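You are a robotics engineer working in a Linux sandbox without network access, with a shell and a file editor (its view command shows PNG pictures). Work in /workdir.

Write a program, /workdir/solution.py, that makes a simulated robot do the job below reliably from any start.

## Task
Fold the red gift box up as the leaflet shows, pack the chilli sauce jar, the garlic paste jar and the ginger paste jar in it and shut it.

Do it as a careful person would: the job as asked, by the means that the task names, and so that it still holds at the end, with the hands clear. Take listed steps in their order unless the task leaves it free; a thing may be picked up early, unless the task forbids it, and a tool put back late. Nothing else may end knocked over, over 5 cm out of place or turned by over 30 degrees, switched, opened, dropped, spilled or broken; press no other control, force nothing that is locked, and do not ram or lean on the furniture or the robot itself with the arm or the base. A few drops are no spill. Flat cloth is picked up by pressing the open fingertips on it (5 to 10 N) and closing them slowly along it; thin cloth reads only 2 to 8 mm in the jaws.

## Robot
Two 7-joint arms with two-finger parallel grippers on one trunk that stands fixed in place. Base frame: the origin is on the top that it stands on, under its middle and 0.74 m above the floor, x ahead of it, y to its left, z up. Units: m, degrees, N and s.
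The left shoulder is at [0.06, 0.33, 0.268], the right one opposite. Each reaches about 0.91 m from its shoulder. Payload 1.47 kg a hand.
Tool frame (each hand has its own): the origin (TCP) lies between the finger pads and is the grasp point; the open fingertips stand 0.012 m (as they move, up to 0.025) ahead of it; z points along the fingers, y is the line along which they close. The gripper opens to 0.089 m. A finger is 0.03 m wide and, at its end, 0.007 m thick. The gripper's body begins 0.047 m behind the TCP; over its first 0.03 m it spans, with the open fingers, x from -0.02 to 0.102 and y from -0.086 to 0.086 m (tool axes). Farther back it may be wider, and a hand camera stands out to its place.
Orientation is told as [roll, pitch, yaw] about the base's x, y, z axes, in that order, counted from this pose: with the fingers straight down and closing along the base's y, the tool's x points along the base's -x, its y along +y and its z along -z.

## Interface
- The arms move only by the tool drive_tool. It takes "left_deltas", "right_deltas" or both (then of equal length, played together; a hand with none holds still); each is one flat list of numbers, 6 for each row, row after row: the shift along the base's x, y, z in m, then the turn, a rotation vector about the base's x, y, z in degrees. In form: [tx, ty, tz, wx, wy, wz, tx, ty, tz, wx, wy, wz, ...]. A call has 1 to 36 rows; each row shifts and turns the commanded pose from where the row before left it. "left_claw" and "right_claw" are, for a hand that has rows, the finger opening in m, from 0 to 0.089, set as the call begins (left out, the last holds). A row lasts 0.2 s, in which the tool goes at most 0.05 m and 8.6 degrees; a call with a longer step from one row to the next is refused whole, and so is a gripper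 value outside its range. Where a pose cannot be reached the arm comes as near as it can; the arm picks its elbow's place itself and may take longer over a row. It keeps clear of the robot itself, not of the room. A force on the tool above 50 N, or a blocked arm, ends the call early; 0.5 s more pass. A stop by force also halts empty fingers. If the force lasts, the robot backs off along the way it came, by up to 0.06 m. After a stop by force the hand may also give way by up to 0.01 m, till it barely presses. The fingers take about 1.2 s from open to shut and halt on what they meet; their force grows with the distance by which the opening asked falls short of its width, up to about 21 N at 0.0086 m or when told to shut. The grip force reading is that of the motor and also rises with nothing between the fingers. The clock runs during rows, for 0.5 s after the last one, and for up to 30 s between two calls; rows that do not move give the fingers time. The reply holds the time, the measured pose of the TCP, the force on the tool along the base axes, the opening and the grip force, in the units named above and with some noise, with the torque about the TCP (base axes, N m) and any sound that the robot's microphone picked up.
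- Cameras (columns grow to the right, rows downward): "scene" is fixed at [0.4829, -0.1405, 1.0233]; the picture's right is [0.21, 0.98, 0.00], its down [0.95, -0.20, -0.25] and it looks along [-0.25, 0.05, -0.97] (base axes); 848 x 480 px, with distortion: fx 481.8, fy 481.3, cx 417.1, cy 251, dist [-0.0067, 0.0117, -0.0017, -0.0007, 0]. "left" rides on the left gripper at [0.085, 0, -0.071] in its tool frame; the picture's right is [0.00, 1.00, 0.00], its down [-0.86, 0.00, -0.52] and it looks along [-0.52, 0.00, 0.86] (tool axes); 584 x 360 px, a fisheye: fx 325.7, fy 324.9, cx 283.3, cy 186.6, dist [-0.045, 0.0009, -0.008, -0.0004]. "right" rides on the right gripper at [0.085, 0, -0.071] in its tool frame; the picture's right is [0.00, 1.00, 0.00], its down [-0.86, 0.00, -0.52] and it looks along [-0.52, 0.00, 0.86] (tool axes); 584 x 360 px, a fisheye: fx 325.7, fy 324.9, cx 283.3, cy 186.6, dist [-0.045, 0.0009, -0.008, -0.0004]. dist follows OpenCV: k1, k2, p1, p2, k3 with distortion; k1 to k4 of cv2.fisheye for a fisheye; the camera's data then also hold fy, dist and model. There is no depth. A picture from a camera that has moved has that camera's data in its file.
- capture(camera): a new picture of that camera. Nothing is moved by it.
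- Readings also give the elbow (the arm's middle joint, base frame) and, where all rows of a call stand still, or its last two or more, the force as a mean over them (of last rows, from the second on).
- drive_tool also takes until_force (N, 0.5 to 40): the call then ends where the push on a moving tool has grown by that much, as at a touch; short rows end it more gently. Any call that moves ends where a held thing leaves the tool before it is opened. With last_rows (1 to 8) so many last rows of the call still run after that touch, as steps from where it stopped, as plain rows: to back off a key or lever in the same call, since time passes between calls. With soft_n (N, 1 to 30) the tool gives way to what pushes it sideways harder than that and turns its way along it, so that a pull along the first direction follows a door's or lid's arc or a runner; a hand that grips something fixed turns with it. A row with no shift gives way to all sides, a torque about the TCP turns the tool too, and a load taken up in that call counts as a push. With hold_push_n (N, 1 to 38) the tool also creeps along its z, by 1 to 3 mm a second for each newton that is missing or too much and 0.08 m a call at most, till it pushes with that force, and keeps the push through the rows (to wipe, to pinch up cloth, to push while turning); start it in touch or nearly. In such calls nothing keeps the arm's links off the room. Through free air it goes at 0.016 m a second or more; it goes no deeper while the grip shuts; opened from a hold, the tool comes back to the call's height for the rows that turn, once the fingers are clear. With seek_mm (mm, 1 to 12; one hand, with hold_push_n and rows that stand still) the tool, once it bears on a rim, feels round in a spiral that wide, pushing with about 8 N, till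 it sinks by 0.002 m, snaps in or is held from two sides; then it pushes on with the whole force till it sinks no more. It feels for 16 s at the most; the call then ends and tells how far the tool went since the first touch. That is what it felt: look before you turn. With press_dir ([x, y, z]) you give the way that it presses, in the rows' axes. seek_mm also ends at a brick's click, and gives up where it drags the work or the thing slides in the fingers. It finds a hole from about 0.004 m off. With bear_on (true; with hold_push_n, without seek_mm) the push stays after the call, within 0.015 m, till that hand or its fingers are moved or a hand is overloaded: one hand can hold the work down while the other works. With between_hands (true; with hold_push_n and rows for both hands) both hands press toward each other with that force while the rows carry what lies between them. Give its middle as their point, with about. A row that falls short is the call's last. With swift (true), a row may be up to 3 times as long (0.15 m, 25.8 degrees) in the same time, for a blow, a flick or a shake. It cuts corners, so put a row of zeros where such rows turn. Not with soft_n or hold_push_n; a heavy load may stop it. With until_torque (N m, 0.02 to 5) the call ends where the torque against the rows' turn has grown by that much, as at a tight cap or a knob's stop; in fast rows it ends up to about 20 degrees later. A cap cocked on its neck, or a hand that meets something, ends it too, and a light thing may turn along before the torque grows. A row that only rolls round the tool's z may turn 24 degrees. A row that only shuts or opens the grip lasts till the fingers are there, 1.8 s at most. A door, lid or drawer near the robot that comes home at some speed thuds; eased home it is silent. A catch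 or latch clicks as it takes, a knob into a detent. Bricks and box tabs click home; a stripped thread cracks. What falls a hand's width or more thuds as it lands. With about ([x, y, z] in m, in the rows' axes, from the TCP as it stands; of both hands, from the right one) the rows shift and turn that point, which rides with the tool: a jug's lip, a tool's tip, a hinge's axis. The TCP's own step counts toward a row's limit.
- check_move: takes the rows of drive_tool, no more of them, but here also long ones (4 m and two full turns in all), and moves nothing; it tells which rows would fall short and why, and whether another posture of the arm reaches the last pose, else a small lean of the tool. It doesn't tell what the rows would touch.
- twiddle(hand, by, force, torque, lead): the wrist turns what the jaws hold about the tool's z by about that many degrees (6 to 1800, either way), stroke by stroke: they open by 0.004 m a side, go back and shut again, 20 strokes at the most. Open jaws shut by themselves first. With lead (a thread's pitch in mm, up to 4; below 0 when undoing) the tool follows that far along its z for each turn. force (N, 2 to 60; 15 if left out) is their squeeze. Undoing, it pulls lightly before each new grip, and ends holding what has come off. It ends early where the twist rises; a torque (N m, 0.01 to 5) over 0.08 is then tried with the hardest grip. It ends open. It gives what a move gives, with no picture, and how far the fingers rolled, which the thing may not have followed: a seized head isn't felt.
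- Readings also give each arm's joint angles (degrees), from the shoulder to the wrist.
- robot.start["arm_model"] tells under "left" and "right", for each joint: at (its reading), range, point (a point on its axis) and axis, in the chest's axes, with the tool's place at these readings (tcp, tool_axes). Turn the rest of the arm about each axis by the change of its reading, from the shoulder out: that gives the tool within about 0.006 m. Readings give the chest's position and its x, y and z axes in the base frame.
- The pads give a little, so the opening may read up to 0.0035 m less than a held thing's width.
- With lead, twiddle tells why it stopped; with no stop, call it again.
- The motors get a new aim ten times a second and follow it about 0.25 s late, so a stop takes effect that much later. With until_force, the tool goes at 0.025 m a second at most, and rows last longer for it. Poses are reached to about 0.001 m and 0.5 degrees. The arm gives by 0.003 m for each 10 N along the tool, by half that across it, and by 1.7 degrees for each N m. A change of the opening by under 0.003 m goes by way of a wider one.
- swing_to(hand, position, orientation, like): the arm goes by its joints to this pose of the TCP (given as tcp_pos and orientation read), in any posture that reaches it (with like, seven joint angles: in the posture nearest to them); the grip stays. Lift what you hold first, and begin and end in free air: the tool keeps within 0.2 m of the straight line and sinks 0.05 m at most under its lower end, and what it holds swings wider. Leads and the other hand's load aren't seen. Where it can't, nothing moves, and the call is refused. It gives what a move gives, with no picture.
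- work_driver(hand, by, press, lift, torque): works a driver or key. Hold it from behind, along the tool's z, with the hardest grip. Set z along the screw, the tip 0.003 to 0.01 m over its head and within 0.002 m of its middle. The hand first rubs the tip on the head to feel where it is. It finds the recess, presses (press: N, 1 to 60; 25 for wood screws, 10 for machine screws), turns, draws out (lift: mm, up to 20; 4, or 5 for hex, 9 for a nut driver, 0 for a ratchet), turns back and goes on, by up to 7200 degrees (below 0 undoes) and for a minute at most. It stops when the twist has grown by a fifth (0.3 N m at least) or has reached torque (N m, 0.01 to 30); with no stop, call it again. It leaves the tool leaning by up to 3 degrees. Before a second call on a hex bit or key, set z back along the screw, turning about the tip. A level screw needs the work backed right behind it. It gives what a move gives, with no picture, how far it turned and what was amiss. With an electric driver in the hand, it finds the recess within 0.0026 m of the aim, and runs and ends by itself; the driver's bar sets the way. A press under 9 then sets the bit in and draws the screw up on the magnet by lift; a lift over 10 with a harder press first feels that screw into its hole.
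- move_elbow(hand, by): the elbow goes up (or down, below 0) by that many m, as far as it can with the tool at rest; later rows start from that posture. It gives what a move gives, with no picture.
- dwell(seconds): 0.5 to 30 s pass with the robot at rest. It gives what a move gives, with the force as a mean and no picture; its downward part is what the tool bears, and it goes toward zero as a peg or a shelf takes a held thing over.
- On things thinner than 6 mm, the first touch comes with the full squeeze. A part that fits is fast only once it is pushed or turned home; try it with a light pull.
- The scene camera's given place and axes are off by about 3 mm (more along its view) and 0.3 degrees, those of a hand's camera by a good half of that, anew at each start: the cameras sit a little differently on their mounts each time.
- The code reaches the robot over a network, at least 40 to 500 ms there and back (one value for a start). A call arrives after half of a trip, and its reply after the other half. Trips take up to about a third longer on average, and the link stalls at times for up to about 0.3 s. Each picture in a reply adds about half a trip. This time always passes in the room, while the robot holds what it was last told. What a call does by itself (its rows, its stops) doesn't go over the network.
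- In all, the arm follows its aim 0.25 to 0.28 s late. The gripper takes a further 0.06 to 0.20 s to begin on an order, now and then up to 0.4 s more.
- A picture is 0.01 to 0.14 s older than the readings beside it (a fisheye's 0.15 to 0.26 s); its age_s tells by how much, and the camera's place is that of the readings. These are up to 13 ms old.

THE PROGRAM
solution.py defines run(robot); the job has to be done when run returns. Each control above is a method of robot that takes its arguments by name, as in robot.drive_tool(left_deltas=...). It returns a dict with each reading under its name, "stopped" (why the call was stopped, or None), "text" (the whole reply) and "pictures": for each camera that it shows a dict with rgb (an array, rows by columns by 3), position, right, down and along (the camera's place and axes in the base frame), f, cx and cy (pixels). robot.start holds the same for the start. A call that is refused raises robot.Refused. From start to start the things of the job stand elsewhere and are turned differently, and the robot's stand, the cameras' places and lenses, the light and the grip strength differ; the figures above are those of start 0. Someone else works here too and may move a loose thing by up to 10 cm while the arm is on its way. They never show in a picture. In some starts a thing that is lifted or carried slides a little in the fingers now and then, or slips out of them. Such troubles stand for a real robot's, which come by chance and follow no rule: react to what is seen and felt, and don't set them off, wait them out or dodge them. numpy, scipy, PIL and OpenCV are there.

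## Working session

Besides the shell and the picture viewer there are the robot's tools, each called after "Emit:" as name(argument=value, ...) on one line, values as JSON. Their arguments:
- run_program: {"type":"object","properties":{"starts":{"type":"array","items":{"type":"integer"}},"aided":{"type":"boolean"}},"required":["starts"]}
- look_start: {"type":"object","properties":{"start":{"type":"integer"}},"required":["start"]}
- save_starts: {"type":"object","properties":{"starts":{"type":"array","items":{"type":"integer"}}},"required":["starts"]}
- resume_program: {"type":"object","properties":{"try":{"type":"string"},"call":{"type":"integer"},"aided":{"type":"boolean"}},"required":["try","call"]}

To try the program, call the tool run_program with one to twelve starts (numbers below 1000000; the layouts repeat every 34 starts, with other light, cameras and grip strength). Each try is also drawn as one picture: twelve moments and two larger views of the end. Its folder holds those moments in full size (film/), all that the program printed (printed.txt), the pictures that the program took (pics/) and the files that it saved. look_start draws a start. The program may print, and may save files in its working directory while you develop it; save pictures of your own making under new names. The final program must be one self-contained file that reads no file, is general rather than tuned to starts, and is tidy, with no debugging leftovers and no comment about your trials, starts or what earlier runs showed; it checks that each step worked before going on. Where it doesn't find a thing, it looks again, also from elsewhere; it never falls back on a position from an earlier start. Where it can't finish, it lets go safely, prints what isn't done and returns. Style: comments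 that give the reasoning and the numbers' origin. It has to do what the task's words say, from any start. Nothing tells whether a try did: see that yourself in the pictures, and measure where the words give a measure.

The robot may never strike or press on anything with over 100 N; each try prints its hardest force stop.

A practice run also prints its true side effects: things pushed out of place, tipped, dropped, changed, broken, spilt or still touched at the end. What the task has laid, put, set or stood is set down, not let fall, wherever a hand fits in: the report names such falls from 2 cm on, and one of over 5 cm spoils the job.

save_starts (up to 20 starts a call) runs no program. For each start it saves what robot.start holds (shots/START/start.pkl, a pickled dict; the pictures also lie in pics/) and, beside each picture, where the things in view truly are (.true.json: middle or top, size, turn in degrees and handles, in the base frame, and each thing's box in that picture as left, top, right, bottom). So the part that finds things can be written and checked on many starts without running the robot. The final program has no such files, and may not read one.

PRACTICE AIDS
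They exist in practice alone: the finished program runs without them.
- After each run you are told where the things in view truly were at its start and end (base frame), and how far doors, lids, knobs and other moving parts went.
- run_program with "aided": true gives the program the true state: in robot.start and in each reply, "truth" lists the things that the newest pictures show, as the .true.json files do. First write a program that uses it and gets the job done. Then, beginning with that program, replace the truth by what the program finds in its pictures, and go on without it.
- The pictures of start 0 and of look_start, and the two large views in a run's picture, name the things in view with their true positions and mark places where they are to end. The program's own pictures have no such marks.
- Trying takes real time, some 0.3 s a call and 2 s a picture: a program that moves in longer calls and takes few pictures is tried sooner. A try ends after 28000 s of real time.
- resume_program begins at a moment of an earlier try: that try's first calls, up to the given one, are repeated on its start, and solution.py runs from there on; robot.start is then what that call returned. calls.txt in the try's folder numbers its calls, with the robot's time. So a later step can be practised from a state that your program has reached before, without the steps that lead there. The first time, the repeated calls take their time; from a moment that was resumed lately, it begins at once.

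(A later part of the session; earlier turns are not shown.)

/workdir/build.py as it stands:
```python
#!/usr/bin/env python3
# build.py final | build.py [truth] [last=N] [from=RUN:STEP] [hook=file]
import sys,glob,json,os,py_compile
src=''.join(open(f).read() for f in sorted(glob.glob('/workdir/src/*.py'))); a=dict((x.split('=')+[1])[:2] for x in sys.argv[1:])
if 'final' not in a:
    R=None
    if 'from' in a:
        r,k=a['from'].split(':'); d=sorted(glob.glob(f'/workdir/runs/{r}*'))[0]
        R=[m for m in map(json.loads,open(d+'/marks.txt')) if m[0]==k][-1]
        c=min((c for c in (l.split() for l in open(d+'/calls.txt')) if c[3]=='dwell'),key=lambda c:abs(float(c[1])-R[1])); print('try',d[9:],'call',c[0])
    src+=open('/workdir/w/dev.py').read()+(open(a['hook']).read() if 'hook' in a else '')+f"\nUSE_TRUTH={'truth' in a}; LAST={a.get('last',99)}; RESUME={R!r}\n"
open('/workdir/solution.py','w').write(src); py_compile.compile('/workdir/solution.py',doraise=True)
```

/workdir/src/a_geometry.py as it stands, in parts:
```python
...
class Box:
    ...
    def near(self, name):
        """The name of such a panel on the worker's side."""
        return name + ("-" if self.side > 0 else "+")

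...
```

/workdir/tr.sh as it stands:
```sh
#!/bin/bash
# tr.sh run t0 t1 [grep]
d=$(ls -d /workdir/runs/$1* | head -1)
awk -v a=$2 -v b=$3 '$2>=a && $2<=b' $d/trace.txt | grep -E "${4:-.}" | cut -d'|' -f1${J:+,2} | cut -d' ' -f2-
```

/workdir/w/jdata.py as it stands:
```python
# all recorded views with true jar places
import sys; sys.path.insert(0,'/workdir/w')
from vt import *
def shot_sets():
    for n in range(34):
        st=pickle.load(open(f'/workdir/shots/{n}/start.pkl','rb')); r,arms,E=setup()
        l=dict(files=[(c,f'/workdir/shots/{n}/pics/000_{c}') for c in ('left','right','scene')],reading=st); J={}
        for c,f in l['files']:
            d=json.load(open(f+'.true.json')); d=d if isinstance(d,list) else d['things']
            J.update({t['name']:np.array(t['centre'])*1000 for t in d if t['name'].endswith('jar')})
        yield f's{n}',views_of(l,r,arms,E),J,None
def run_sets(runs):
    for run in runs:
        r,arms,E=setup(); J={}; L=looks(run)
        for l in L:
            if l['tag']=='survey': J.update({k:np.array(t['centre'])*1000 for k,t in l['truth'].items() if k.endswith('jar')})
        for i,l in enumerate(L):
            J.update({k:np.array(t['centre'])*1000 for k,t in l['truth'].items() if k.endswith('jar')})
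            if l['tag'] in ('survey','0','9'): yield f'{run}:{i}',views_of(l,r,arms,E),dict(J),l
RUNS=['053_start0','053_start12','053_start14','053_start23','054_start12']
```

Emit:
resume_program(try="runs/061_start10", call=334, aided=true)

```text
start 10: the program ran to its end; ended at 988 s after 177 calls; force stops 0; side effects: none; picture: runs/062_start10/film.png
truly, at the start (base frame, m): red gift box middle [0.259, -0.089, 0.002], turned 118.0 degrees; chilli sauce jar middle [0.34, 0.157, 0.02], turned -45.0 degrees; red gift box inside top [0.256, -0.091, 0.003], turned 118.0 degrees; garlic paste jar middle [0.158, 0.197, 0.02], turned -174.0 degrees; ginger paste jar middle [0.171, -0.427, 0.02], turned -36.0 degrees; red gift box right front ear middle [0.282, 0.058, 0.002], turned to -0.0 degrees (shut 90.0, open 0.0); red gift box front wall middle [0.338, -0.048, 0.002], turned to 0.0 degrees (shut 90.0, open 0.0); red gift box left inner wall middle [0.353, -0.268, 0.002], turned to 0.0 degrees (shut 90.0, open 0.0); red gift box left wall top middle [0.336, -0.237, 0.002], turned to 0.0 degrees (shut 90.0, open 0.0); red gift box left outer wall middle [0.32, -0.205, 0.002], turned to -0.0 degrees (shut 90.0, open 0.0); red gift box right outer wall middle [0.199, 0.027, 0.002], turned to -0.0 degrees (shut 90.0, open 0.0); red gift box left front ear middle [0.393, -0.155, 0.002], turned to -0.0 degrees (shut 90.0, open 0.0); red gift box right wall top middle [0.182, 0.059, 0.002], turned to 0.0 degrees (shut 90.0, open 0.0); red gift box left back ear middle [0.237, -0.236, 0.002], turned to 0.0 degrees (shut 90.0, open 0.0); red gift box right inner wall middle [0.166, 0.09, 0.002], turned to 0.0 degrees (shut 90.0, open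 0.0); red gift box right back ear middle [0.126, -0.023, 0.002], turned to 0.0 degrees (shut 90.0, open 0.0)
truly, at the end (base frame, m): red gift box middle [0.245, 0.0, 0.002], turned 88.0 degrees; red gift box right wall top middle [0.248, 0.095, 0.067], turned to 84.0 degrees (shut 90.0, open 0.0); red gift box left wall top middle [0.242, -0.095, 0.067], turned to 87.5 degrees (shut 90.0, open 0.0); red gift box right front ear middle [0.282, 0.094, 0.035], turned to 89.7 degrees (shut 90.0, open 0.0); red gift box left front ear middle [0.276, -0.096, 0.035], turned to 89.5 degrees (shut 90.0, open 0.0); red gift box right lid wing middle [0.246, 0.088, 0.04], turned to 88.0 degrees (shut 90.0, open 0.0); red gift box right outer wall middle [0.248, 0.099, 0.034], turned to 89.6 degrees (shut 90.0, open 0.0); red gift box right inner wall middle [0.247, 0.092, 0.035], turned to 96.3 degrees (shut 90.0, open 0.0); red gift box left lid wing middle [0.241, -0.088, 0.04], turned to 88.0 degrees (shut 90.0, open 0.0); red gift box left outer wall middle [0.241, -0.098, 0.034], turned to 89.6 degrees (shut 90.0, open 0.0); red gift box left inner wall middle [0.242, -0.092, 0.035], turned to 92.9 degrees (shut 90.0, open 0.0); red gift box front wall middle [0.304, -0.002, 0.034], turned to 85.1 degrees (shut 90.0, open 0.0); red gift box lid middle [0.244, 0.0, 0.064], turned to 91.1 degrees (shut 90.0, open 0.0); red gift box tuck flap middle [0.299, -0.002, 0.033], turned to 88.4 degrees (shut 90.0, open 0.0); red gift box back wall middle [0.189, 0.002, 0.034], turned to 91.2 degrees (shut 90.0, open 0.0)
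truly, parts that move: red gift box right front ear turns from 90 (shut) to 0 (open) degrees: -0 at the start, -24.3 to 170.7 on the way, 89.7 at the end; red gift box front wall turns from 90 (shut) to 0 (open) degrees: 0 at the start, -3.8 to 145.6 on the way, 85.1 at the end; red gift box left inner wall turns from 90 (shut) to 0 (open) degrees: 0 at the start, -0.1 to 109.5 on the way, 92.9 at the end; red gift box left wall top turns from 90 (shut) to 0 (open) degrees: 0 at the start, -0.6 to 90.7 on the way, 87.5 at the end; red gift box left outer wall turns from 90 (shut) to 0 (open) degrees: -0 at the start, -0 to 90.4 on the way, 89.6 at the end; red gift box right outer wall turns from 90 (shut) to 0 (open) degrees: -0 at the start, -0.1 to 90.4 on the way, 89.6 at the end; red gift box left front ear turns from 90 (shut) to 0 (open) degrees: -0 at the start, -24.3 to 170.2 on the way, 89.5 at the end; red gift box right wall top turns from 90 (shut) to 0 (open) degrees: 0 at the start, -0.4 to 85.1 on the way, 84 at the end
68 [array([-2., -1.,  4.]), array([-0., -0.,  2.])]
66 [array([-3.,  1.,  7.]), array([-2., -1.,  7.])]
64 [array([-4.,  2., 13.]), array([-5., -2., 12.])]
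62 [array([-5.,  4., 16.]), array([-5., -3., 17.])]
60 [array([-6.,  5., 22.]), array([-7., -3., 19.])]
ended 11 calls 177 cpu 14
```

```bash
cd /workdir && cat runs/062_start10/log.txt; ./tr.sh 062_start10 660 720 | cut -c1-150 | head -24
```

```text
  ** heard: click, click 696.3
[713s] 8 roll a side wall in: box 252,1,90 err 0.5 0.1 0.03 be+=90 f=89 fe-=90 i+=97 i-=99 o+=90 o-=90 r+=82 r-=80 | est fe-=95 ey0.45
[850s] 9 pack the jars: box 256,1,90 err 0.4 0.1 0.17 f=85 fe+=90 fe-=90 i+=97 i-=99 o+=90 o-=90 r+=82 r-=80 | est fe+=94 fe-=95 ey0.46
  jars [] [[-54, -7], [2, -7], [57, -5]]
[895s] 10 crease the tuck flap: box 254,1,90 err 0.4 -0.0 -0.01 tf=58 fe+=90 fe-=90 i+=98 i-=99 o+=90 o-=90 r+=81 r-=80 | est fe+=94 fe-=95 ey0.45
[987s] 11 shut the lid: box 245,0,88 err 0.5 0.2 0.15 b=91 tf=88 f=85 fe+=90 fe-=90 i+=96 i-=93 l=91 o+=90 o-=90 r+=84 r-=88 w+=88 w-=88 | est tf=82 fe+=94 fe-=95 i-=99 l=95 r-=81 w+=78 w-=78 ey0.46
660 slide_box<fold_side L*241,115,50 F-1,-1,5 w9.7 R 385,-150,255 F1,0,1 w32.1 ey301,-329  
664 raise_side_flap<fold_side L*240,120,50 F-1,-2,4 w9.7 R*313,-250,59 F-1,-0,0 w0.0 ey304,-353  
666 raise_side_flap<fold_side L 240,120,50 F1,-1,4 w9.7 R*305,-217,28 F0,0,0 w0.0 ey304,-333  
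667 raise_side_flap<fold_side L*241,116,50 F-3,3,11 w9.7 R*305,-214,47 F-0,-2,0 w0.0 ey302,-346  
672 raise_side_flap<fold_side L 242,115,50 F-1,0,8 w9.7 R*277,-85,136 F0,-0,-0 w0.0 ey305,-353  
674 roll_in<fold_side L 242,115,50 F-1,1,8 w9.7 R*256,-107,124 F0,-1,-0 w49.7 ey305,-366  
676 roll_in<fold_side L 242,115,50 F0,2,7 w9.7 R*256,-69,104 F-0,-1,2 w50.0 ey304,-296  
678 roll_in<fold_side L 242,115,50 F-0,0,7 w9.7 R*255,-61,98 F0,-1,2 w57.1 ey304,-287  
680 roll_in<fold_side L 242,115,50 F-0,-0,7 w9.7 R*256,-64,78 F1,-0,2 w53.1 ey304,-281  
682 roll_in<fold_side L 242,114,50 F-0,0,7 w9.7 R*255,-63,64 F0,1,2 w42.5 ey304,-272  
684 roll_in<fold_side L 242,114,49 F-0,-1,7 w9.7 R*256,-66,52 F0,1,1 w32.5 ey304,-267  
687 roll_in<fold_side L 242,115,49 F-0,1,7 w9.7 R*256,-72,55 F-0,1,-1 w20.1 ey304,-274  
690 roll_in<fold_side L 242,114,49 F-1,1,8 w9.7 R*258,-76,60 F0,1,-4 w10.7 ey303,-278  
693 roll_in<fold_side L 242,114,49 F-0,-2,6 w9.7 R*257,-77,40 F1,0,0 w11.0 ey303,-270  
695 roll_in<fold_side L 242,114,49 F-0,-1,7 w9.7 R*257,-77,40 F0,-0,0 w9.7 ey305,-270  
696 roll_in<fold_side L 242,115,49 F-0,-0,7 w9.7 R*258,-77,38 F-4,-3,11 w9.7 ey305,-268  
698 roll_in<fold_side L 242,115,49 F-0,-0,7 w9.7 R*257,-77,39 F-0,1,0 w9.7 ey305,-270  
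700 let_go_of_wall<fold_side L 242,115,49 F0,-1,7 w9.7 R*257,-77,39 F-0,0,0 w33.8 ey305,-269  
702 let_go_of_wall<fold_side L 242,115,49 F-0,-1,7 w9.7 R*291,-69,118 F0,0,0 w33.8 ey302,-286  
704 fold_side<<module> L 242,115,49 F1,-0,5 w9.7 R*362,-153,196 F0,-1,-0 w33.8 ey302,-341  
705 slide_box<fold_side L*263,96,49 F-3,0,10 w9.7 R 362,-153,196 F-1,-0,0 w33.8 ey305,-341  
708 let_go_of_wall<fold_side L*263,96,49 F0,0,0 w33.3 R 362,-153,196 F-0,0,-0 w33.8 ey305,-341  
709 let_go_of_wall<fold_side L*312,99,118 F1,0,0 w33.3 R 362,-153,196 F-0,0,-0 w33.8 ey311,-341  
712 stand_back<watch L*386,150,258 F0,0,-0 w33.6 R*385,-152,255 F-0,0,0 w33.8 ey301,-328  
```

```bash
cd /workdir && sed -i '/print(z, \[arms.force/d' src/e_folding.py
./build.py
```

```text
(no output)
```

Emit:
run_program(starts=[49,50,51,52,54,55,57,58,59,60,62,63], aided=true)

```text
start 49: the program ran to its end; ended at 209 s after 111 calls; force stops 0; side effects: none; picture: runs/063_start49/film.png
truly, at the start (base frame, m): red gift box middle [0.185, 0.155, 0.002], turned 113.0 degrees; chilli sauce jar middle [0.303, 0.363, 0.02], turned -172.0 degrees; red gift box inside top [0.182, 0.153, 0.003], turned 113.0 degrees; garlic paste jar middle [0.16, 0.538, 0.02], turned -65.0 degrees; ginger paste jar middle [0.104, -0.154, 0.02], turned 35.0 degrees; red gift box left front ear middle [0.313, 0.078, 0.002], turned to -0.0 degrees (shut 90.0, open 0.0); red gift box left inner wall middle [0.264, -0.031, 0.002], turned to 0.0 degrees (shut 90.0, open 0.0); red gift box left wall top middle [0.25, 0.001, 0.002], turned to 0.0 degrees (shut 90.0, open 0.0); red gift box left outer wall middle [0.236, 0.034, 0.002], turned to -0.0 degrees (shut 90.0, open 0.0); red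 gift box front wall middle [0.267, 0.189, 0.002], turned to 0.0 degrees (shut 90.0, open 0.0); red gift box right front ear middle [0.22, 0.299, 0.002], turned to -0.0 degrees (shut 90.0, open 0.0); red gift box left back ear middle [0.151, 0.01, 0.002], turned to 0.0 degrees (shut 90.0, open 0.0); red gift box back wall middle [0.103, 0.12, 0.002], turned to -0.0 degrees (shut 90.0, open 0.0); red gift box right outer wall middle [0.134, 0.276, 0.002], turned to -0.0 degrees (shut 90.0, open 0.0); red gift box right wall top middle [0.121, 0.309, 0.002], turned to 0.0 degrees (shut 90.0, open 0.0); red gift box right inner wall middle [0.107, 0.341, 0.002], turned to 0.0 degrees (shut 90.0, open 0.0)
truly, at the end (base frame, m): red gift box middle [0.185, 0.154, 0.002], turned 113.0 degrees; chilli sauce jar middle [0.303, 0.363, 0.02], turned -172.0 degrees; red gift box inside top [0.181, 0.153, 0.003], turned 113.0 degrees; garlic paste jar middle [0.16, 0.538, 0.02], turned -65.0 degrees; ginger paste jar middle [0.267, -0.345, 0.02], turned -40.0 degrees; red gift box left front ear middle [0.299, 0.072, 0.027], turned to 0.0 degrees (shut 90.0, open 0.0); red gift box front wall middle [0.254, 0.183, 0.028], turned to 55.7 degrees (shut 90.0, open 0.0); red gift box left inner wall middle [0.263, -0.032, 0.002], turned to -0.0 degrees (shut 90.0, open 0.0); red gift box left outer wall middle [0.235, 0.033, 0.002], turned to 0.0 degrees (shut 90.0, open 0.0); red gift box right front ear middle [0.207, 0.293, 0.027], turned to -0.0 degrees (shut 90.0, open 0.0); red gift box left wall top middle [0.249, 0.0, 0.002], turned to -0.0 degrees (shut 90.0, open 0.0); red gift box left back ear middle [0.15, 0.01, 0.002], turned to 0.0 degrees (shut 90.0, open 0.0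); red gift box right outer wall middle [0.134, 0.275, 0.002], turned to 0.0 degrees (shut 90.0, open 0.0); red gift box back wall middle [0.103, 0.12, 0.002], turned to 0.0 degrees (shut 90.0, open 0.0); red gift box right wall top middle [0.121, 0.308, 0.002], turned to -0.0 degrees (shut 90.0, open 0.0); red gift box right inner wall middle [0.107, 0.341, 0.002], turned to -0.0 degrees (shut 90.0, open 0.0)
truly, parts that move: red gift box left front ear turns from 90 (shut) to 0 (open) degrees: -0 at the start, -0 to -0 on the way, 0 at the end; red gift box left inner wall turns from 90 (shut) to 0 (open) degrees: 0 at the start, 0 to 0 on the way, -0 at the end; red gift box left wall top turns from 90 (shut) to 0 (open) degrees: 0 at the start, 0 to 0 on the way, -0 at the end; red gift box left outer wall turns from 90 (shut) to 0 (open) degrees: -0 at the start, -0 to -0 on the way, 0 at the end; red gift box front wall turns from 90 (shut) to 0 (open) degrees: 0 at the start, 0 to 111.6 on the way, 55.7 at the end; red gift box right front ear turns from 90 (shut) to 0 (open) degrees: -0 at the start, -0 to -0 on the way, -0 at the end; red gift box left back ear turns from 90 (shut) to 0 (open) degrees: 0 at the start, 0 to 0 on the way, 0 at the end; red gift box back wall turns from 90 (shut) to 0 (open) degrees: -0 at the start, -0 to -0 on the way, 0 at the end
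raise the back wall: the right hand fell 64 mm short
raise the back wall: the right hand fell 61 mm short
while getting clear: the right hand fell 88 mm short
raise the back wall: the right hand fell 61 mm short
raise the back wall: the right hand fell 61 mm short
[209s] FAILED at 2: it did not work in several tries: box 185,154,113 err -0.1 0.3 -0.19 f=56 ey0.48
ended 2 calls 111 cpu 30

start 50: the program ran to its end; ended at 1041 s after 501 calls; force stops 0; side effects: none; picture: runs/063_start50/film.png
truly, at the start (base frame, m): red gift box middle [0.242, -0.115, 0.002], turned 70.0 degrees; chilli sauce jar middle [0.352, 0.127, 0.02], turned -171.0 degrees; red gift box inside top [0.238, -0.113, 0.003], turned 70.0 degrees; garlic paste jar middle [0.287, 0.235, 0.02], turned 165.0 degrees; ginger paste jar middle [0.349, -0.325, 0.02], turned -52.0 degrees; red gift box left front ear middle [0.282, -0.258, 0.002], turned to -0.0 degrees (shut 90.0, open 0.0); red gift box right inner wall middle [0.312, 0.075, 0.002], turned to 0.0 degrees (shut 90.0, open 0.0); red gift box front wall middle [0.325, -0.145, 0.002], turned to 0.0 degrees (shut 90.0, open 0.0); red gift box right wall top middle [0.3, 0.042, 0.002], turned to 0.0 degrees (shut 90.0, open 0.0); red gift box right front ear middle [0.365, -0.032, 0.002], turned to -0.0 degrees (shut 90.0, open 0.0); red gift box right outer wall middle [0.287, 0.008, 0.002], turned to -0.0 degrees (shut 90.0, open 0.0); red gift box left outer wall middle [0.196, -0.237, 0.002], turned to -0.0 degrees (shut 90.0, open 0.0); red gift box left wall top middle [0.184, -0.271, 0.002], turned to 0.0 degrees (shut 90.0, open 0.0); red gift box right back ear middle [0.201, 0.028, 0.002], turned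 to 0.0 degrees (shut 90.0, open 0.0); red gift box left inner wall middle [0.171, -0.304, 0.002], turned to 0.0 degrees (shut 90.0, open 0.0); red gift box right lid wing middle [0.115, 0.051, 0.002], turned to 0.0 degrees (shut 90.0, open 0.0)
truly, at the end (base frame, m): red gift box right wall top middle [0.252, 0.095, 0.067], turned to 84.8 degrees (shut 90.0, open 0.0); red gift box left wall top middle [0.247, -0.095, 0.067], turned to 86.2 degrees (shut 90.0, open 0.0); red gift box right front ear middle [0.287, 0.094, 0.035], turned to 89.5 degrees (shut 90.0, open 0.0); red gift box left front ear middle [0.282, -0.096, 0.035], turned to 89.6 degrees (shut 90.0, open 0.0); red gift box right lid wing middle [0.251, 0.088, 0.041], turned to 88.0 degrees (shut 90.0, open 0.0); red gift box left lid wing middle [0.246, -0.088, 0.041], turned to 88.0 degrees (shut 90.0, open 0.0); red gift box right outer wall middle [0.252, 0.098, 0.034], turned to 89.6 degrees (shut 90.0, open 0.0); red gift box right inner wall middle [0.252, 0.092, 0.035], turned to 95.6 degrees (shut 90.0, open 0.0); red gift box left outer wall middle [0.247, -0.099, 0.034], turned to 89.6 degrees (shut 90.0, open 0.0); red gift box left inner wall middle [0.247, -0.092, 0.035], turned to 94.2 degrees (shut 90.0, open 0.0); red gift box front wall middle [0.309, -0.002, 0.034], turned to 83.9 degrees (shut 90.0, open 0.0); red gift box lid middle [0.249, 0.0, 0.065], turned to 90.8 degrees (shut 90.0, open 0.0); red gift box tuck flap middle [0.303, -0.002, 0.034], turned to 88.6 degrees (shut 90.0, open 0.0); red gift box back wall middle [0.194, 0.001, 0.034], turned to 91.2 degrees (shut 90.0, open 0.0)
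truly, parts that move: red gift box left front ear turns from 90 (shut) to 0 (open) degrees: -0 at the start, -29.4 to 171 on the way, 89.6 at the end; red gift box right inner wall turns from 90 (shut) to 0 (open) degrees: 0 at the start, 0 to 107 on the way, 95.6 at the end; red gift box front wall turns from 90 (shut) to 0 (open) degrees: 0 at the start, -5.4 to 147.6 on the way, 83.9 at the end; red gift box right wall top turns from 90 (shut) to 0 (open) degrees: 0 at the start, -0.5 to 86 on the way, 84.8 at the end; red gift box right front ear turns from 90 (shut) to 0 (open) degrees: -0 at the start, -29.4 to 168.7 on the way, 89.5 at the end; red gift box right outer wall turns from 90 (shut) to 0 (open) degrees: -0 at the start, -0.2 to 90.4 on the way, 89.6 at the end; red gift box left outer wall turns from 90 (shut) to 0 (open) degrees: -0 at the start, -0 to 90.4 on the way, 89.6 at the end; red gift box left wall top turns from 90 (shut) to 0 (open) degrees: 0 at the start, 0 to 90.9 on the way, 86.2 at the end
clear the table: the jar is no longer where it was
ended 11 calls 501 cpu 33

start 51: the program ran to its end; ended at 178 s after 96 calls; force stops 1, the hardest at 68 N; side effects: none; picture: runs/063_start51/film.png
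truly, at the start (base frame, m): red gift box middle [0.271, -0.06, 0.002], turned 130.0 degrees; chilli sauce jar middle [0.13, 0.166, 0.02], turned -84.0 degrees; red gift box inside top [0.268, -0.062, 0.003], turned 130.0 degrees; garlic paste jar middle [0.36, 0.249, 0.02], turned 102.0 degrees; ginger paste jar middle [0.193, -0.465, 0.02], turned -178.0 degrees; red gift box front wall middle [0.339, -0.003, 0.002], turned to 0.0 degrees (shut 90.0, open 0.0); red gift box right front ear middle [0.261, 0.089, 0.002], turned to -0.0 degrees (shut 90.0, open 0.0); red gift box left front ear middle [0.415, -0.095, 0.002], turned to -0.0 degrees (shut 90.0, open 0.0); red gift box left outer wall middle [0.355, -0.16, 0.002], turned to -0.0 degrees (shut 90.0, open 0.0); red gift box left wall top middle [0.378, -0.188, 0.002], turned to 0.0 degrees (shut 90.0, open 0.0); red gift box left inner wall middle [0.401, -0.215, 0.002], turned to 0.0 degrees (shut 90.0, open 0.0); red gift box left back ear middle [0.281, -0.208, 0.002], turned to 0.0 degrees (shut 90.0, open 0.0); red gift box right outer wall middle [0.187, 0.041, 0.002], turned to -0.0 degrees (shut 90.0, open 0.0); red gift box back wall middle [0.203, -0.117, 0.002], turned to -0.0 degrees (shut 90.0, open 0.0); red gift box left lid wing middle [0.207, -0.258, 0.002], turned to 0.0 degrees (shut 90.0, open 0.0); red gift box right wall top middle [0.164, 0.068, 0.002], turned to 0.0 degrees (shut 90.0, open 0.0)
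truly, at the end (base frame, m): red gift box middle [0.27, -0.058, 0.002], turned 130.0 degrees; chilli sauce jar middle [0.269, 0.344, 0.02], turned -24.0 degrees; red gift box inside top [0.267, -0.06, 0.003], turned 130.0 degrees; garlic paste jar middle [0.268, 0.485, 0.02], turned 147.0 degrees; ginger paste jar middle [0.193, -0.465, 0.02], turned -178.0 degrees; red gift box front wall middle [0.339, -0.001, 0.006], turned to 7.9 degrees (shut 90.0, open 0.0); red gift box left front ear middle [0.414, -0.095, 0.006], turned to -0.0 degrees (shut 90.0, open 0.0); red gift box left outer wall middle [0.354, -0.159, 0.002], turned to 0.0 degrees (shut 90.0, open 0.0); red gift box right front ear middle [0.261, 0.091, 0.006], turned to 0.0 degrees (shut 90.0, open 0.0); red gift box left wall top middle [0.376, -0.186, 0.002], turned to 0.0 degrees (shut 90.0, open 0.0); red gift box left inner wall middle [0.399, -0.214, 0.002], turned to -0.0 degrees (shut 90.0, open 0.0); red gift box back wall middle [0.202, -0.114, 0.002], turned to 0.0 degrees (shut 90.0, open 0.0); red gift box right outer wall middle [0.187, 0.043, 0.002], turned to 0.0 degrees (shut 90.0, open 0.0); red gift box left back ear middle [0.279, -0.206, 0.002], turned to 0.0 degrees (shut 90.0, open 0.0); red gift box right wall top middle [0.164, 0.071, 0.002], turned to -0.0 degrees (shut 90.0, open 0.0); red gift box right back ear middle [0.126, -0.021, 0.002], turned to 0.0 degrees (shut 90.0, open 0.0)
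truly, parts that move: red gift box front wall turns from 90 (shut) to 0 (open) degrees: 0 at the start, 0 to 25.5 on the way, 7.9 at the end; red gift box right front ear turns from 90 (shut) to 0 (open) degrees: -0 at the start, -0 to -0 on the way, 0 at the end; red gift box left front ear turns from 90 (shut) to 0 (open) degrees: -0 at the start, -0 to -0 on the way, -0 at the end; red gift box left outer wall turns from 90 (shut) to 0 (open) degrees: -0 at the start, -0 to -0 on the way, 0 at the end; red gift box left wall top turns from 90 (shut) to 0 (open) degrees: 0 at the start, 0 to 0 on the way, 0 at the end; red gift box left inner wall turns from 90 (shut) to 0 (open) degrees: 0 at the start, 0 to 0 on the way, -0 at the end; red gift box left back ear turns from 90 (shut) to 0 (open) degrees: 0 at the start, 0 to 0 on the way, 0 at the end; red gift box right outer wall turns from 90 (shut) to 0 (open) degrees: -0 at the start, -0 to -0 on the way, 0 at the end
raise the front wall: the right hand fell 13 mm short
  STOP 172.8 stopped in row 6 (left hand): the force on the tool passed its limit at 68 N (the readings
[173s] FAILED at 1: stopped in row 6 (left hand): the force on the tool passed its limit at 68 N (the readings are from after the stop) (hand on the other arm); the commanded pose is now the measured one: box 272,-59,130  | est  ey0.44
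ended 1 calls 96 cpu 9

start 52: the program ran to its end; ended at 968 s after 509 calls; force stops 1, the hardest at 50 N; side effects: none; picture: runs/063_start52/film.png
truly, at the start (base frame, m): red gift box middle [0.242, 0.118, 0.002], turned 95.0 degrees; chilli sauce jar middle [0.293, 0.371, 0.02], turned -140.0 degrees; red gift box inside top [0.238, 0.118, 0.003], turned 95.0 degrees; garlic paste jar middle [0.092, 0.541, 0.02], turned 94.0 degrees; ginger paste jar middle [0.239, -0.172, 0.02], turned 120.0 degrees; red gift box left front ear middle [0.34, 0.007, 0.002], turned to -0.0 degrees (shut 90.0, open 0.0); red gift box front wall middle [0.33, 0.126, 0.002], turned to 0.0 degrees (shut 90.0, open 0.0); red gift box left outer wall middle [0.254, -0.012, 0.002], turned to -0.0 degrees (shut 90.0, open 0.0); red gift box left wall top middle [0.257, -0.048, 0.002], turned to 0.0 degrees (shut 90.0, open 0.0); red gift box right inner wall middle [0.223, 0.319, 0.002], turned to 0.0 degrees (shut 90.0, open 0.0); red gift box right front ear middle [0.318, 0.246, 0.002], turned to -0.0 degrees (shut 90.0, open 0.0); red gift box left inner wall middle [0.26, -0.083, 0.002], turned to 0.0 degrees (shut 90.0, open 0.0); red gift box right wall top middle [0.226, 0.284, 0.002], turned to 0.0 degrees (shut 90.0, open 0.0); red gift box left back ear middle [0.165, -0.009, 0.002], turned to 0.0 degrees (shut 90.0, open 0.0); red gift box back wall middle [0.153, 0.11, 0.002], turned to -0.0 degrees (shut 90.0, open 0.0); red gift box right outer wall middle [0.23, 0.249, 0.002], turned to -0.0 degrees (shut 90.0, open 0.0)
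truly, at the end (base frame, m): red gift box right wall top middle [0.251, 0.095, 0.067], turned to 86.4 degrees (shut 90.0, open 0.0); red gift box left wall top middle [0.247, -0.095, 0.067], turned to 86.0 degrees (shut 90.0, open 0.0); red gift box right lid wing middle [0.249, 0.088, 0.04], turned to 88.0 degrees (shut 90.0, open 0.0); red gift box left lid wing middle [0.246, -0.088, 0.04], turned to 88.0 degrees (shut 90.0, open 0.0); red gift box right outer wall middle [0.251, 0.098, 0.034], turned to 89.6 degrees (shut 90.0, open 0.0); red gift box right inner wall middle [0.251, 0.092, 0.035], turned to 93.9 degrees (shut 90.0, open 0.0); red gift box left outer wall middle [0.247, -0.099, 0.034], turned to 89.6 degrees (shut 90.0, open 0.0); red gift box left inner wall middle [0.247, -0.092, 0.035], turned to 94.4 degrees (shut 90.0, open 0.0); red gift box front wall middle [0.307, -0.001, 0.034], turned to 86.8 degrees (shut 90.0, open 0.0); red gift box lid middle [0.249, 0.0, 0.064], turned to 91.0 degrees (shut 90.0, open 0.0); red gift box tuck flap middle [0.303, -0.001, 0.033], turned to 88.5 degrees (shut 90.0, open 0.0)
truly, parts that move: red gift box left front ear turns from 90 (shut) to 0 (open) degrees: -0 at the start, -22.5 to 170.8 on the way, 89.5 at the end; red gift box front wall turns from 90 (shut) to 0 (open) degrees: 0 at the start, -5.4 to 144.9 on the way, 86.8 at the end; red gift box left outer wall turns from 90 (shut) to 0 (open) degrees: -0 at the start, -0 to 90.4 on the way, 89.6 at the end; red gift box left wall top turns from 90 (shut) to 0 (open) degrees: 0 at the start, -0.1 to 90.8 on the way, 86 at the end; red gift box right inner wall turns from 90 (shut) to 0 (open) degrees: 0 at the start, 0 to 113 on the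 way, 93.9 at the end; red gift box right front ear turns from 90 (shut) to 0 (open) degrees: -0 at the start, -22.5 to 172 on the way, 89.5 at the end; red gift box left inner wall turns from 90 (shut) to 0 (open) degrees: 0 at the start, 0 to 109.8 on the way, 94.4 at the end; red gift box right wall top turns from 90 (shut) to 0 (open) degrees: 0 at the start, -0.4 to 86.4 on the way, 86.4 at the end
  STOP 251.4 stopped in row 3 (left hand): the force on the tool passed its limit at 50 N (the readings
raise the back wall: stopped in row 3 (left hand): the force on the tool passed its limit at 50 N (the readings are from after the stop); the commanded pose is now the measured one
pack the jars: the jar is no longer where it was
ended 11 calls 509 cpu 33

start 54: the program ran to its end; ended at 837 s after 488 calls; force stops 0; side effects: none; picture: runs/063_start54/film.png
truly, at the start (base frame, m): red gift box middle [0.163, -0.021, 0.002], turned 115.0 degrees; chilli sauce jar middle [0.228, 0.235, 0.02], turned -167.0 degrees; red gift box inside top [0.16, -0.023, 0.003], turned 115.0 degrees; garlic paste jar middle [0.036, 0.223, 0.02], turned 124.0 degrees; ginger paste jar middle [0.226, -0.364, 0.02], turned 40.0 degrees; red gift box left front ear middle [0.294, -0.092, 0.002], turned to -0.0 degrees (shut 90.0, open 0.0); red gift box left inner wall middle [0.249, -0.204, 0.002], turned to 0.0 degrees (shut 90.0, open 0.0); red gift box left wall top middle [0.234, -0.172, 0.002], turned to 0.0 degrees (shut 90.0, open 0.0); red gift box left outer wall middle [0.219, -0.14, 0.002], turned to -0.0 degrees (shut 90.0, open 0.0); red gift box right front ear middle [0.192, 0.125, 0.002], turned to -0.0 degrees (shut 90.0, open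 0.0); red gift box front wall middle [0.244, 0.017, 0.002], turned to 0.0 degrees (shut 90.0, open 0.0); red gift box left back ear middle [0.135, -0.167, 0.002], turned to 0.0 degrees (shut 90.0, open 0.0); red gift box right outer wall middle [0.108, 0.097, 0.002], turned to -0.0 degrees (shut 90.0, open 0.0); red gift box right wall top middle [0.092, 0.13, 0.002], turned to 0.0 degrees (shut 90.0, open 0.0); red gift box right inner wall middle [0.077, 0.162, 0.002], turned to 0.0 degrees (shut 90.0, open 0.0)
truly, at the end (base frame, m): red gift box middle [0.243, 0.0, 0.002], turned 89.0 degrees; red gift box left wall top middle [0.242, -0.096, 0.067], turned to 86.4 degrees (shut 90.0, open 0.0); red gift box right wall top middle [0.244, 0.095, 0.067], turned to 84.6 degrees (shut 90.0, open 0.0); red gift box left front ear middle [0.276, -0.096, 0.035], turned to 89.6 degrees (shut 90.0, open 0.0); red gift box right front ear middle [0.278, 0.094, 0.035], turned to 89.5 degrees (shut 90.0, open 0.0); red gift box left lid wing middle [0.241, -0.088, 0.04], turned to 88.0 degrees (shut 90.0, open 0.0); red gift box right lid wing middle [0.243, 0.087, 0.04], turned to 88.0 degrees (shut 90.0, open 0.0); red gift box left outer wall middle [0.242, -0.099, 0.034], turned to 89.6 degrees (shut 90.0, open 0.0); red gift box left inner wall middle [0.242, -0.092, 0.035], turned to 94.0 degrees (shut 90.0, open 0.0); red gift box right outer wall middle [0.245, 0.098, 0.034], turned to 89.6 degrees (shut 90.0, open 0.0); red gift box right inner wall middle [0.244, 0.092, 0.035], turned to 95.7 degrees (shut 90.0, open 0.0); red gift box front wall middle [0.302, -0.001, 0.034], turned to 85.4 degrees (shut 90.0, open 0.0); red gift box lid middle [0.243, 0.0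, 0.064], turned to 91.2 degrees (shut 90.0, open 0.0); red gift box tuck flap middle [0.297, -0.001, 0.033], turned to 88.3 degrees (shut 90.0, open 0.0); red gift box back wall middle [0.188, 0.0, 0.034], turned to 91.2 degrees (shut 90.0, open 0.0)
truly, parts that move: red gift box left front ear turns from 90 (shut) to 0 (open) degrees: -0 at the start, -26.1 to 171 on the way, 89.6 at the end; red gift box left inner wall turns from 90 (shut) to 0 (open) degrees: 0 at the start, 0 to 110.5 on the way, 94 at the end; red gift box left wall top turns from 90 (shut) to 0 (open) degrees: 0 at the start, 0 to 90.8 on the way, 86.4 at the end; red gift box left outer wall turns from 90 (shut) to 0 (open) degrees: -0 at the start, -0 to 90.4 on the way, 89.6 at the end; red gift box right front ear turns from 90 (shut) to 0 (open) degrees: -0 at the start, -26.1 to 172 on the way, 89.5 at the end; red gift box front wall turns from 90 (shut) to 0 (open) degrees: 0 at the start, -7 to 146.2 on the way, 85.4 at the end; red gift box left back ear turns from 90 (shut) to 0 (open) degrees: 0 at the start, -24.4 to 167 on the way, 89.5 at the end; red gift box right outer wall turns from 90 (shut) to 0 (open) degrees: -0 at the start, -0.2 to 90.4 on the way, 89.6 at the end
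ended 11 calls 488 cpu 29

start 55: the program ran to its end; ended at 242 s after 138 calls; force stops 0; side effects: none; picture: runs/063_start55/film.png
truly, at the start (base frame, m): red gift box middle [0.246, 0.187, 0.002], turned 110.0 degrees; chilli sauce jar middle [0.264, 0.411, 0.02], turned -36.0 degrees; red gift box inside top [0.242, 0.185, 0.003], turned 110.0 degrees; garlic paste jar middle [0.158, 0.532, 0.02], turned 12.0 degrees; ginger paste jar middle [0.199, -0.318, 0.02], turned -15.0 degrees; red gift box left front ear middle [0.369, 0.103, 0.002], turned to -0.0 degrees (shut 90.0, open 0.0); red gift box left wall top middle [0.302, 0.03, 0.002], turned to 0.0 degrees (shut 90.0, open 0.0); red gift box left outer wall middle [0.29, 0.063, 0.002], turned to -0.0 degrees (shut 90.0, open 0.0); red gift box right front ear middle [0.288, 0.329, 0.002], turned to -0.0 degrees (shut 90.0, open 0.0); red gift box left inner wall middle [0.314, -0.004, 0.002], turned to 0.0 degrees (shut 90.0, open 0.0); red gift box front wall middle [0.329, 0.217, 0.002], turned to 0.0 degrees (shut 90.0, open 0.0); red gift box right wall top middle [0.189, 0.344, 0.002], turned to 0.0 degrees (shut 90.0, open 0.0); red gift box right inner wall middle [0.177, 0.377, 0.002], turned to 0.0 degrees (shut 90.0, open 0.0); red gift box right outer wall middle [0.201, 0.31, 0.002], turned to -0.0 degrees (shut 90.0, open 0.0); red gift box left back ear middle [0.204, 0.044, 0.002], turned to 0.0 degrees (shut 90.0, open 0.0); red gift box back wall middle [0.162, 0.156, 0.002], turned to -0.0 degrees (shut 90.0, open 0.0)
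truly, at the end (base frame, m): red gift box middle [0.246, 0.187, 0.002], turned 110.0 degrees; chilli sauce jar middle [0.268, 0.486, 0.02], turned -23.0 degrees; red gift box inside top [0.242, 0.185, 0.003], turned 110.0 degrees; garlic paste jar middle [0.158, 0.532, 0.02], turned 12.0 degrees; ginger paste jar middle [0.269, -0.343, 0.02], turned -14.0 degrees; red gift box left front ear middle [0.356, 0.099, 0.027], turned to 0.0 degrees (shut 90.0, open 0.0); red gift box front wall middle [0.316, 0.212, 0.028], turned to 54.8 degrees (shut 90.0, open 0.0); red gift box left outer wall middle [0.29, 0.063, 0.002], turned to 0.0 degrees (shut 90.0, open 0.0); red gift box left wall top middle [0.302, 0.03, 0.002], turned to -0.0 degrees (shut 90.0, open 0.0); red gift box left inner wall middle [0.314, -0.004, 0.002], turned to -0.0 degrees (shut 90.0, open 0.0); red gift box right front ear middle [0.275, 0.325, 0.027], turned to -0.0 degrees (shut 90.0, open 0.0); red gift box left back ear middle [0.203, 0.044, 0.002], turned to 0.0 degrees (shut 90.0, open 0.0); red gift box back wall middle [0.162, 0.157, 0.002], turned to 0.0 degrees (shut 90.0, open 0.0); red gift box right outer wall middle [0.201, 0.31, 0.002], turned to 0.0 degrees (shut 90.0, open 0.0); red gift box right wall top middle [0.189, 0.344, 0.002], turned to -0.0 degrees (shut 90.0, open 0.0); red gift box right back ear middle [0.123, 0.27, 0.002], turned to 0.0 degrees (shut 90.0, open 0.0)
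truly, parts that move: red gift box left front ear turns from 90 (shut) to 0 (open) degrees: -0 at the start, -0 to -0 on the way, 0 at the end; red gift box left wall top turns from 90 (shut) to 0 (open) degrees: 0 at the start, 0 to 0 on the way, -0 at the end; red gift box left outer wall turns from 90 (shut) to 0 (open) degrees: -0 at the start, -0 to -0 on the way, 0 at the end; red gift box right front ear turns from 90 (shut) to 0 (open) degrees: -0 at the start, -0 to -0 on the way, -0 at the end; red gift box left inner wall turns from 90 (shut) to 0 (open) degrees: 0 at the start, 0 to 0 on the way, -0 at the end; red gift box front wall turns from 90 (shut) to 0 (open) degrees: 0 at the start, 0 to 109.1 on the way, 54.8 at the end; red gift box right wall top turns from 90 (shut) to 0 (open) degrees: 0 at the start, 0 to 0 on the way, -0 at the end; red gift box right inner wall turns from 90 (shut) to 0 (open) degrees: 0 at the start, 0 to 0 on the way, -0 at the end
raise the back wall: the right hand fell 77 mm short
raise the back wall: the right hand fell 69 mm short
raise the back wall: the right hand fell 71 mm short
raise the back wall: the right hand fell 71 mm short
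[241s] FAILED at 2: it did not work in several tries: box 246,187,110 err 0.3 0.3 -0.20 f=55 ey0.47
ended 2 calls 138 cpu 13

start 57: the program ran to its end; ended at 866 s after 475 calls; force stops 0; side effects: none; picture: runs/063_start57/film.png
truly, at the start (base frame, m): red gift box middle [0.165, -0.139, 0.002], turned 57.0 degrees; chilli sauce jar middle [0.196, 0.246, 0.02], turned -144.0 degrees; red gift box inside top [0.162, -0.137, 0.003], turned 57.0 degrees; garlic paste jar middle [0.261, 0.125, 0.02], turned 47.0 degrees; ginger paste jar middle [0.249, -0.393, 0.02], turned -28.0 degrees; red gift box right inner wall middle [0.275, 0.03, 0.002], turned to 0.0 degrees (shut 90.0, open 0.0); red gift box front wall middle [0.24, -0.187, 0.002], turned to 0.0 degrees (shut 90.0, open 0.0); red gift box right wall top middle [0.256, 0.001, 0.002], turned to 0.0 degrees (shut 90.0, open 0.0); red gift box right front ear middle [0.304, -0.086, 0.002], turned to -0.0 degrees (shut 90.0, open 0.0); red gift box right outer wall middle [0.237, -0.029, 0.002], turned to -0.0 degrees (shut 90.0, open 0.0); red gift box left front ear middle [0.173, -0.287, 0.002], turned to -0.0 degrees (shut 90.0, open 0.0); red gift box right back ear middle [0.157, 0.009, 0.002], turned to 0.0 degrees (shut 90.0, open 0.0); red gift box left outer wall middle [0.094, -0.249, 0.002], turned to -0.0 degrees (shut 90.0, open 0.0); red gift box left wall top middle [0.074, -0.279, 0.002], turned to 0.0 degrees (shut 90.0, open 0.0)
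truly, at the end (base frame, m): red gift box right wall top middle [0.251, 0.096, 0.067], turned to 80.8 degrees (shut 90.0, open 0.0); red gift box left wall top middle [0.246, -0.094, 0.067], turned to 84.0 degrees (shut 90.0, open 0.0); red gift box right front ear middle [0.286, 0.095, 0.035], turned to 89.5 degrees (shut 90.0, open 0.0); red gift box left front ear middle [0.281, -0.095, 0.035], turned to 89.5 degrees (shut 90.0, open 0.0); red gift box right lid wing middle [0.25, 0.089, 0.04], turned to 88.1 degrees (shut 90.0, open 0.0); red gift box left lid wing middle [0.246, -0.087, 0.04], turned to 88.5 degrees (shut 90.0, open 0.0); red gift box right outer wall middle [0.252, 0.099, 0.034], turned to 89.7 degrees (shut 90.0, open 0.0); red gift box right inner wall middle [0.251, 0.093, 0.036], turned to 99.4 degrees (shut 90.0, open 0.0); red gift box left outer wall middle [0.246, -0.098, 0.034], turned to 89.6 degrees (shut 90.0, open 0.0); red gift box left inner wall middle [0.247, -0.091, 0.035], turned to 95.9 degrees (shut 90.0, open 0.0); red gift box front wall middle [0.309, -0.001, 0.034], turned to 83.5 degrees (shut 90.0, open 0.0); red gift box lid middle [0.249, 0.001, 0.064], turned to 91.2 degrees (shut 90.0, open 0.0); red gift box tuck flap middle [0.303, -0.001, 0.033], turned to 88.3 degrees (shut 90.0, open 0.0)
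truly, parts that move: red gift box right inner wall turns from 90 (shut) to 0 (open) degrees: 0 at the start, 0 to 110.8 on the way, 99.4 at the end; red gift box front wall turns from 90 (shut) to 0 (open) degrees: 0 at the start, -5.1 to 145.9 on the way, 83.5 at the end; red gift box right wall top turns from 90 (shut) to 0 (open) degrees: 0 at the start, -0.4 to 82.2 on the way, 80.8 at the end; red gift box right front ear turns from 90 (shut) to 0 (open) degrees: -0 at the start, -25.7 to 171.3 on the way, 89.5 at the end; red gift box right outer wall turns from 90 (shut) to 0 (open) degrees: -0 at the start, -0.1 to 90.4 on the way, 89.7 at the end; red gift box left front ear turns from 90 (shut) to 0 (open) degrees: -0 at the start, -25.7 to 169 on the way, 89.5 at the end; red gift box right back ear turns from 90 (shut) to 0 (open) degrees: 0 at the start, -28.9 to 168.3 on the way, 89.5 at the end; red gift box left outer wall turns from 90 (shut) to 0 (open) degrees: -0 at the start, -0 to 90.4 on the way, 89.6 at the end
ended 11 calls 475 cpu 34

start 58: the program ran to its end; ended at 168 s after 103 calls; force stops 1, the hardest at 69 N; side effects: none; picture: runs/063_start58/film.png
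truly, at the start (base frame, m): red gift box middle [0.239, -0.197, 0.002], turned 125.0 degrees; chilli sauce jar middle [0.2, 0.135, 0.02], turned -78.0 degrees; red gift box inside top [0.236, -0.199, 0.003], turned 125.0 degrees; garlic paste jar middle [0.072, 0.169, 0.02], turned -150.0 degrees; ginger paste jar middle [0.273, -0.514, 0.02], turned -167.0 degrees; red gift box front wall middle [0.312, -0.146, 0.002], turned to 0.0 degrees (shut 90.0, open 0.0); red gift box right front ear middle [0.243, -0.048, 0.002], turned to -0.0 degrees (shut 90.0, open 0.0); red gift box left front ear middle [0.379, -0.245, 0.002], turned to -0.0 degrees (shut 90.0, open 0.0); red gift box right outer wall middle [0.164, -0.089, 0.002], turned to -0.0 degrees (shut 90.0, open 0.0); red gift box left inner wall middle [0.354, -0.363, 0.002], turned to 0.0 degrees (shut 90.0, open 0.0); red gift box right wall top middle [0.144, -0.059, 0.002], turned to 0.0 degrees (shut 90.0, open 0.0); red gift box left outer wall middle [0.314, -0.304, 0.002], turned to -0.0 degrees (shut 90.0, open 0.0); red gift box left wall top middle [0.334, -0.334, 0.002], turned to 0.0 degrees (shut 90.0, open 0.0); red gift box right inner wall middle [0.124, -0.03, 0.002], turned to 0.0 degrees (shut 90.0, open 0.0); red gift box left back ear middle [0.235, -0.345, 0.002], turned to 0.0 degrees (shut 90.0, open 0.0); red gift box back wall middle [0.166, -0.247, 0.002], turned to -0.0 degrees (shut 90.0, open 0.0)
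truly, at the end (base frame, m): red gift box middle [0.237, -0.196, 0.002], turned 124.0 degrees; chilli sauce jar middle [0.269, 0.345, 0.02], turned -18.0 degrees; red gift box inside top [0.233, -0.198, 0.003], turned 124.0 degrees; garlic paste jar middle [0.256, 0.412, 0.02], turned -135.0 degrees; ginger paste jar middle [0.273, -0.514, 0.02], turned -167.0 degrees; red gift box front wall middle [0.31, -0.146, 0.005], turned to 6.0 degrees (shut 90.0, open 0.0); red gift box right front ear middle [0.242, -0.047, 0.005], turned to 0.0 degrees (shut 90.0, open 0.0); red gift box left front ear middle [0.376, -0.246, 0.005], turned to -0.0 degrees (shut 90.0, open 0.0); red gift box right outer wall middle [0.163, -0.087, 0.002], turned to 0.0 degrees (shut 90.0, open 0.0); red gift box left outer wall middle [0.31, -0.304, 0.002], turned to 0.0 degrees (shut 90.0, open 0.0); red gift box right wall top middle [0.143, -0.057, 0.002], turned to -0.0 degrees (shut 90.0, open 0.0); red gift box left wall top middle [0.33, -0.334, 0.002], turned to -0.0 degrees (shut 90.0, open 0.0); red gift box back wall middle [0.163, -0.246, 0.002], turned to 0.1 degrees (shut 90.0, open 0.0); red gift box right inner wall middle [0.123, -0.028, 0.002], turned to -0.0 degrees (shut 90.0, open 0.0); red gift box left inner wall middle [0.35, -0.363, 0.002], turned to -0.0 degrees (shut 90.0, open 0.0); red gift box right back ear middle [0.097, -0.145, 0.002], turned to 0.0 degrees (shut 90.0, open 0.0)
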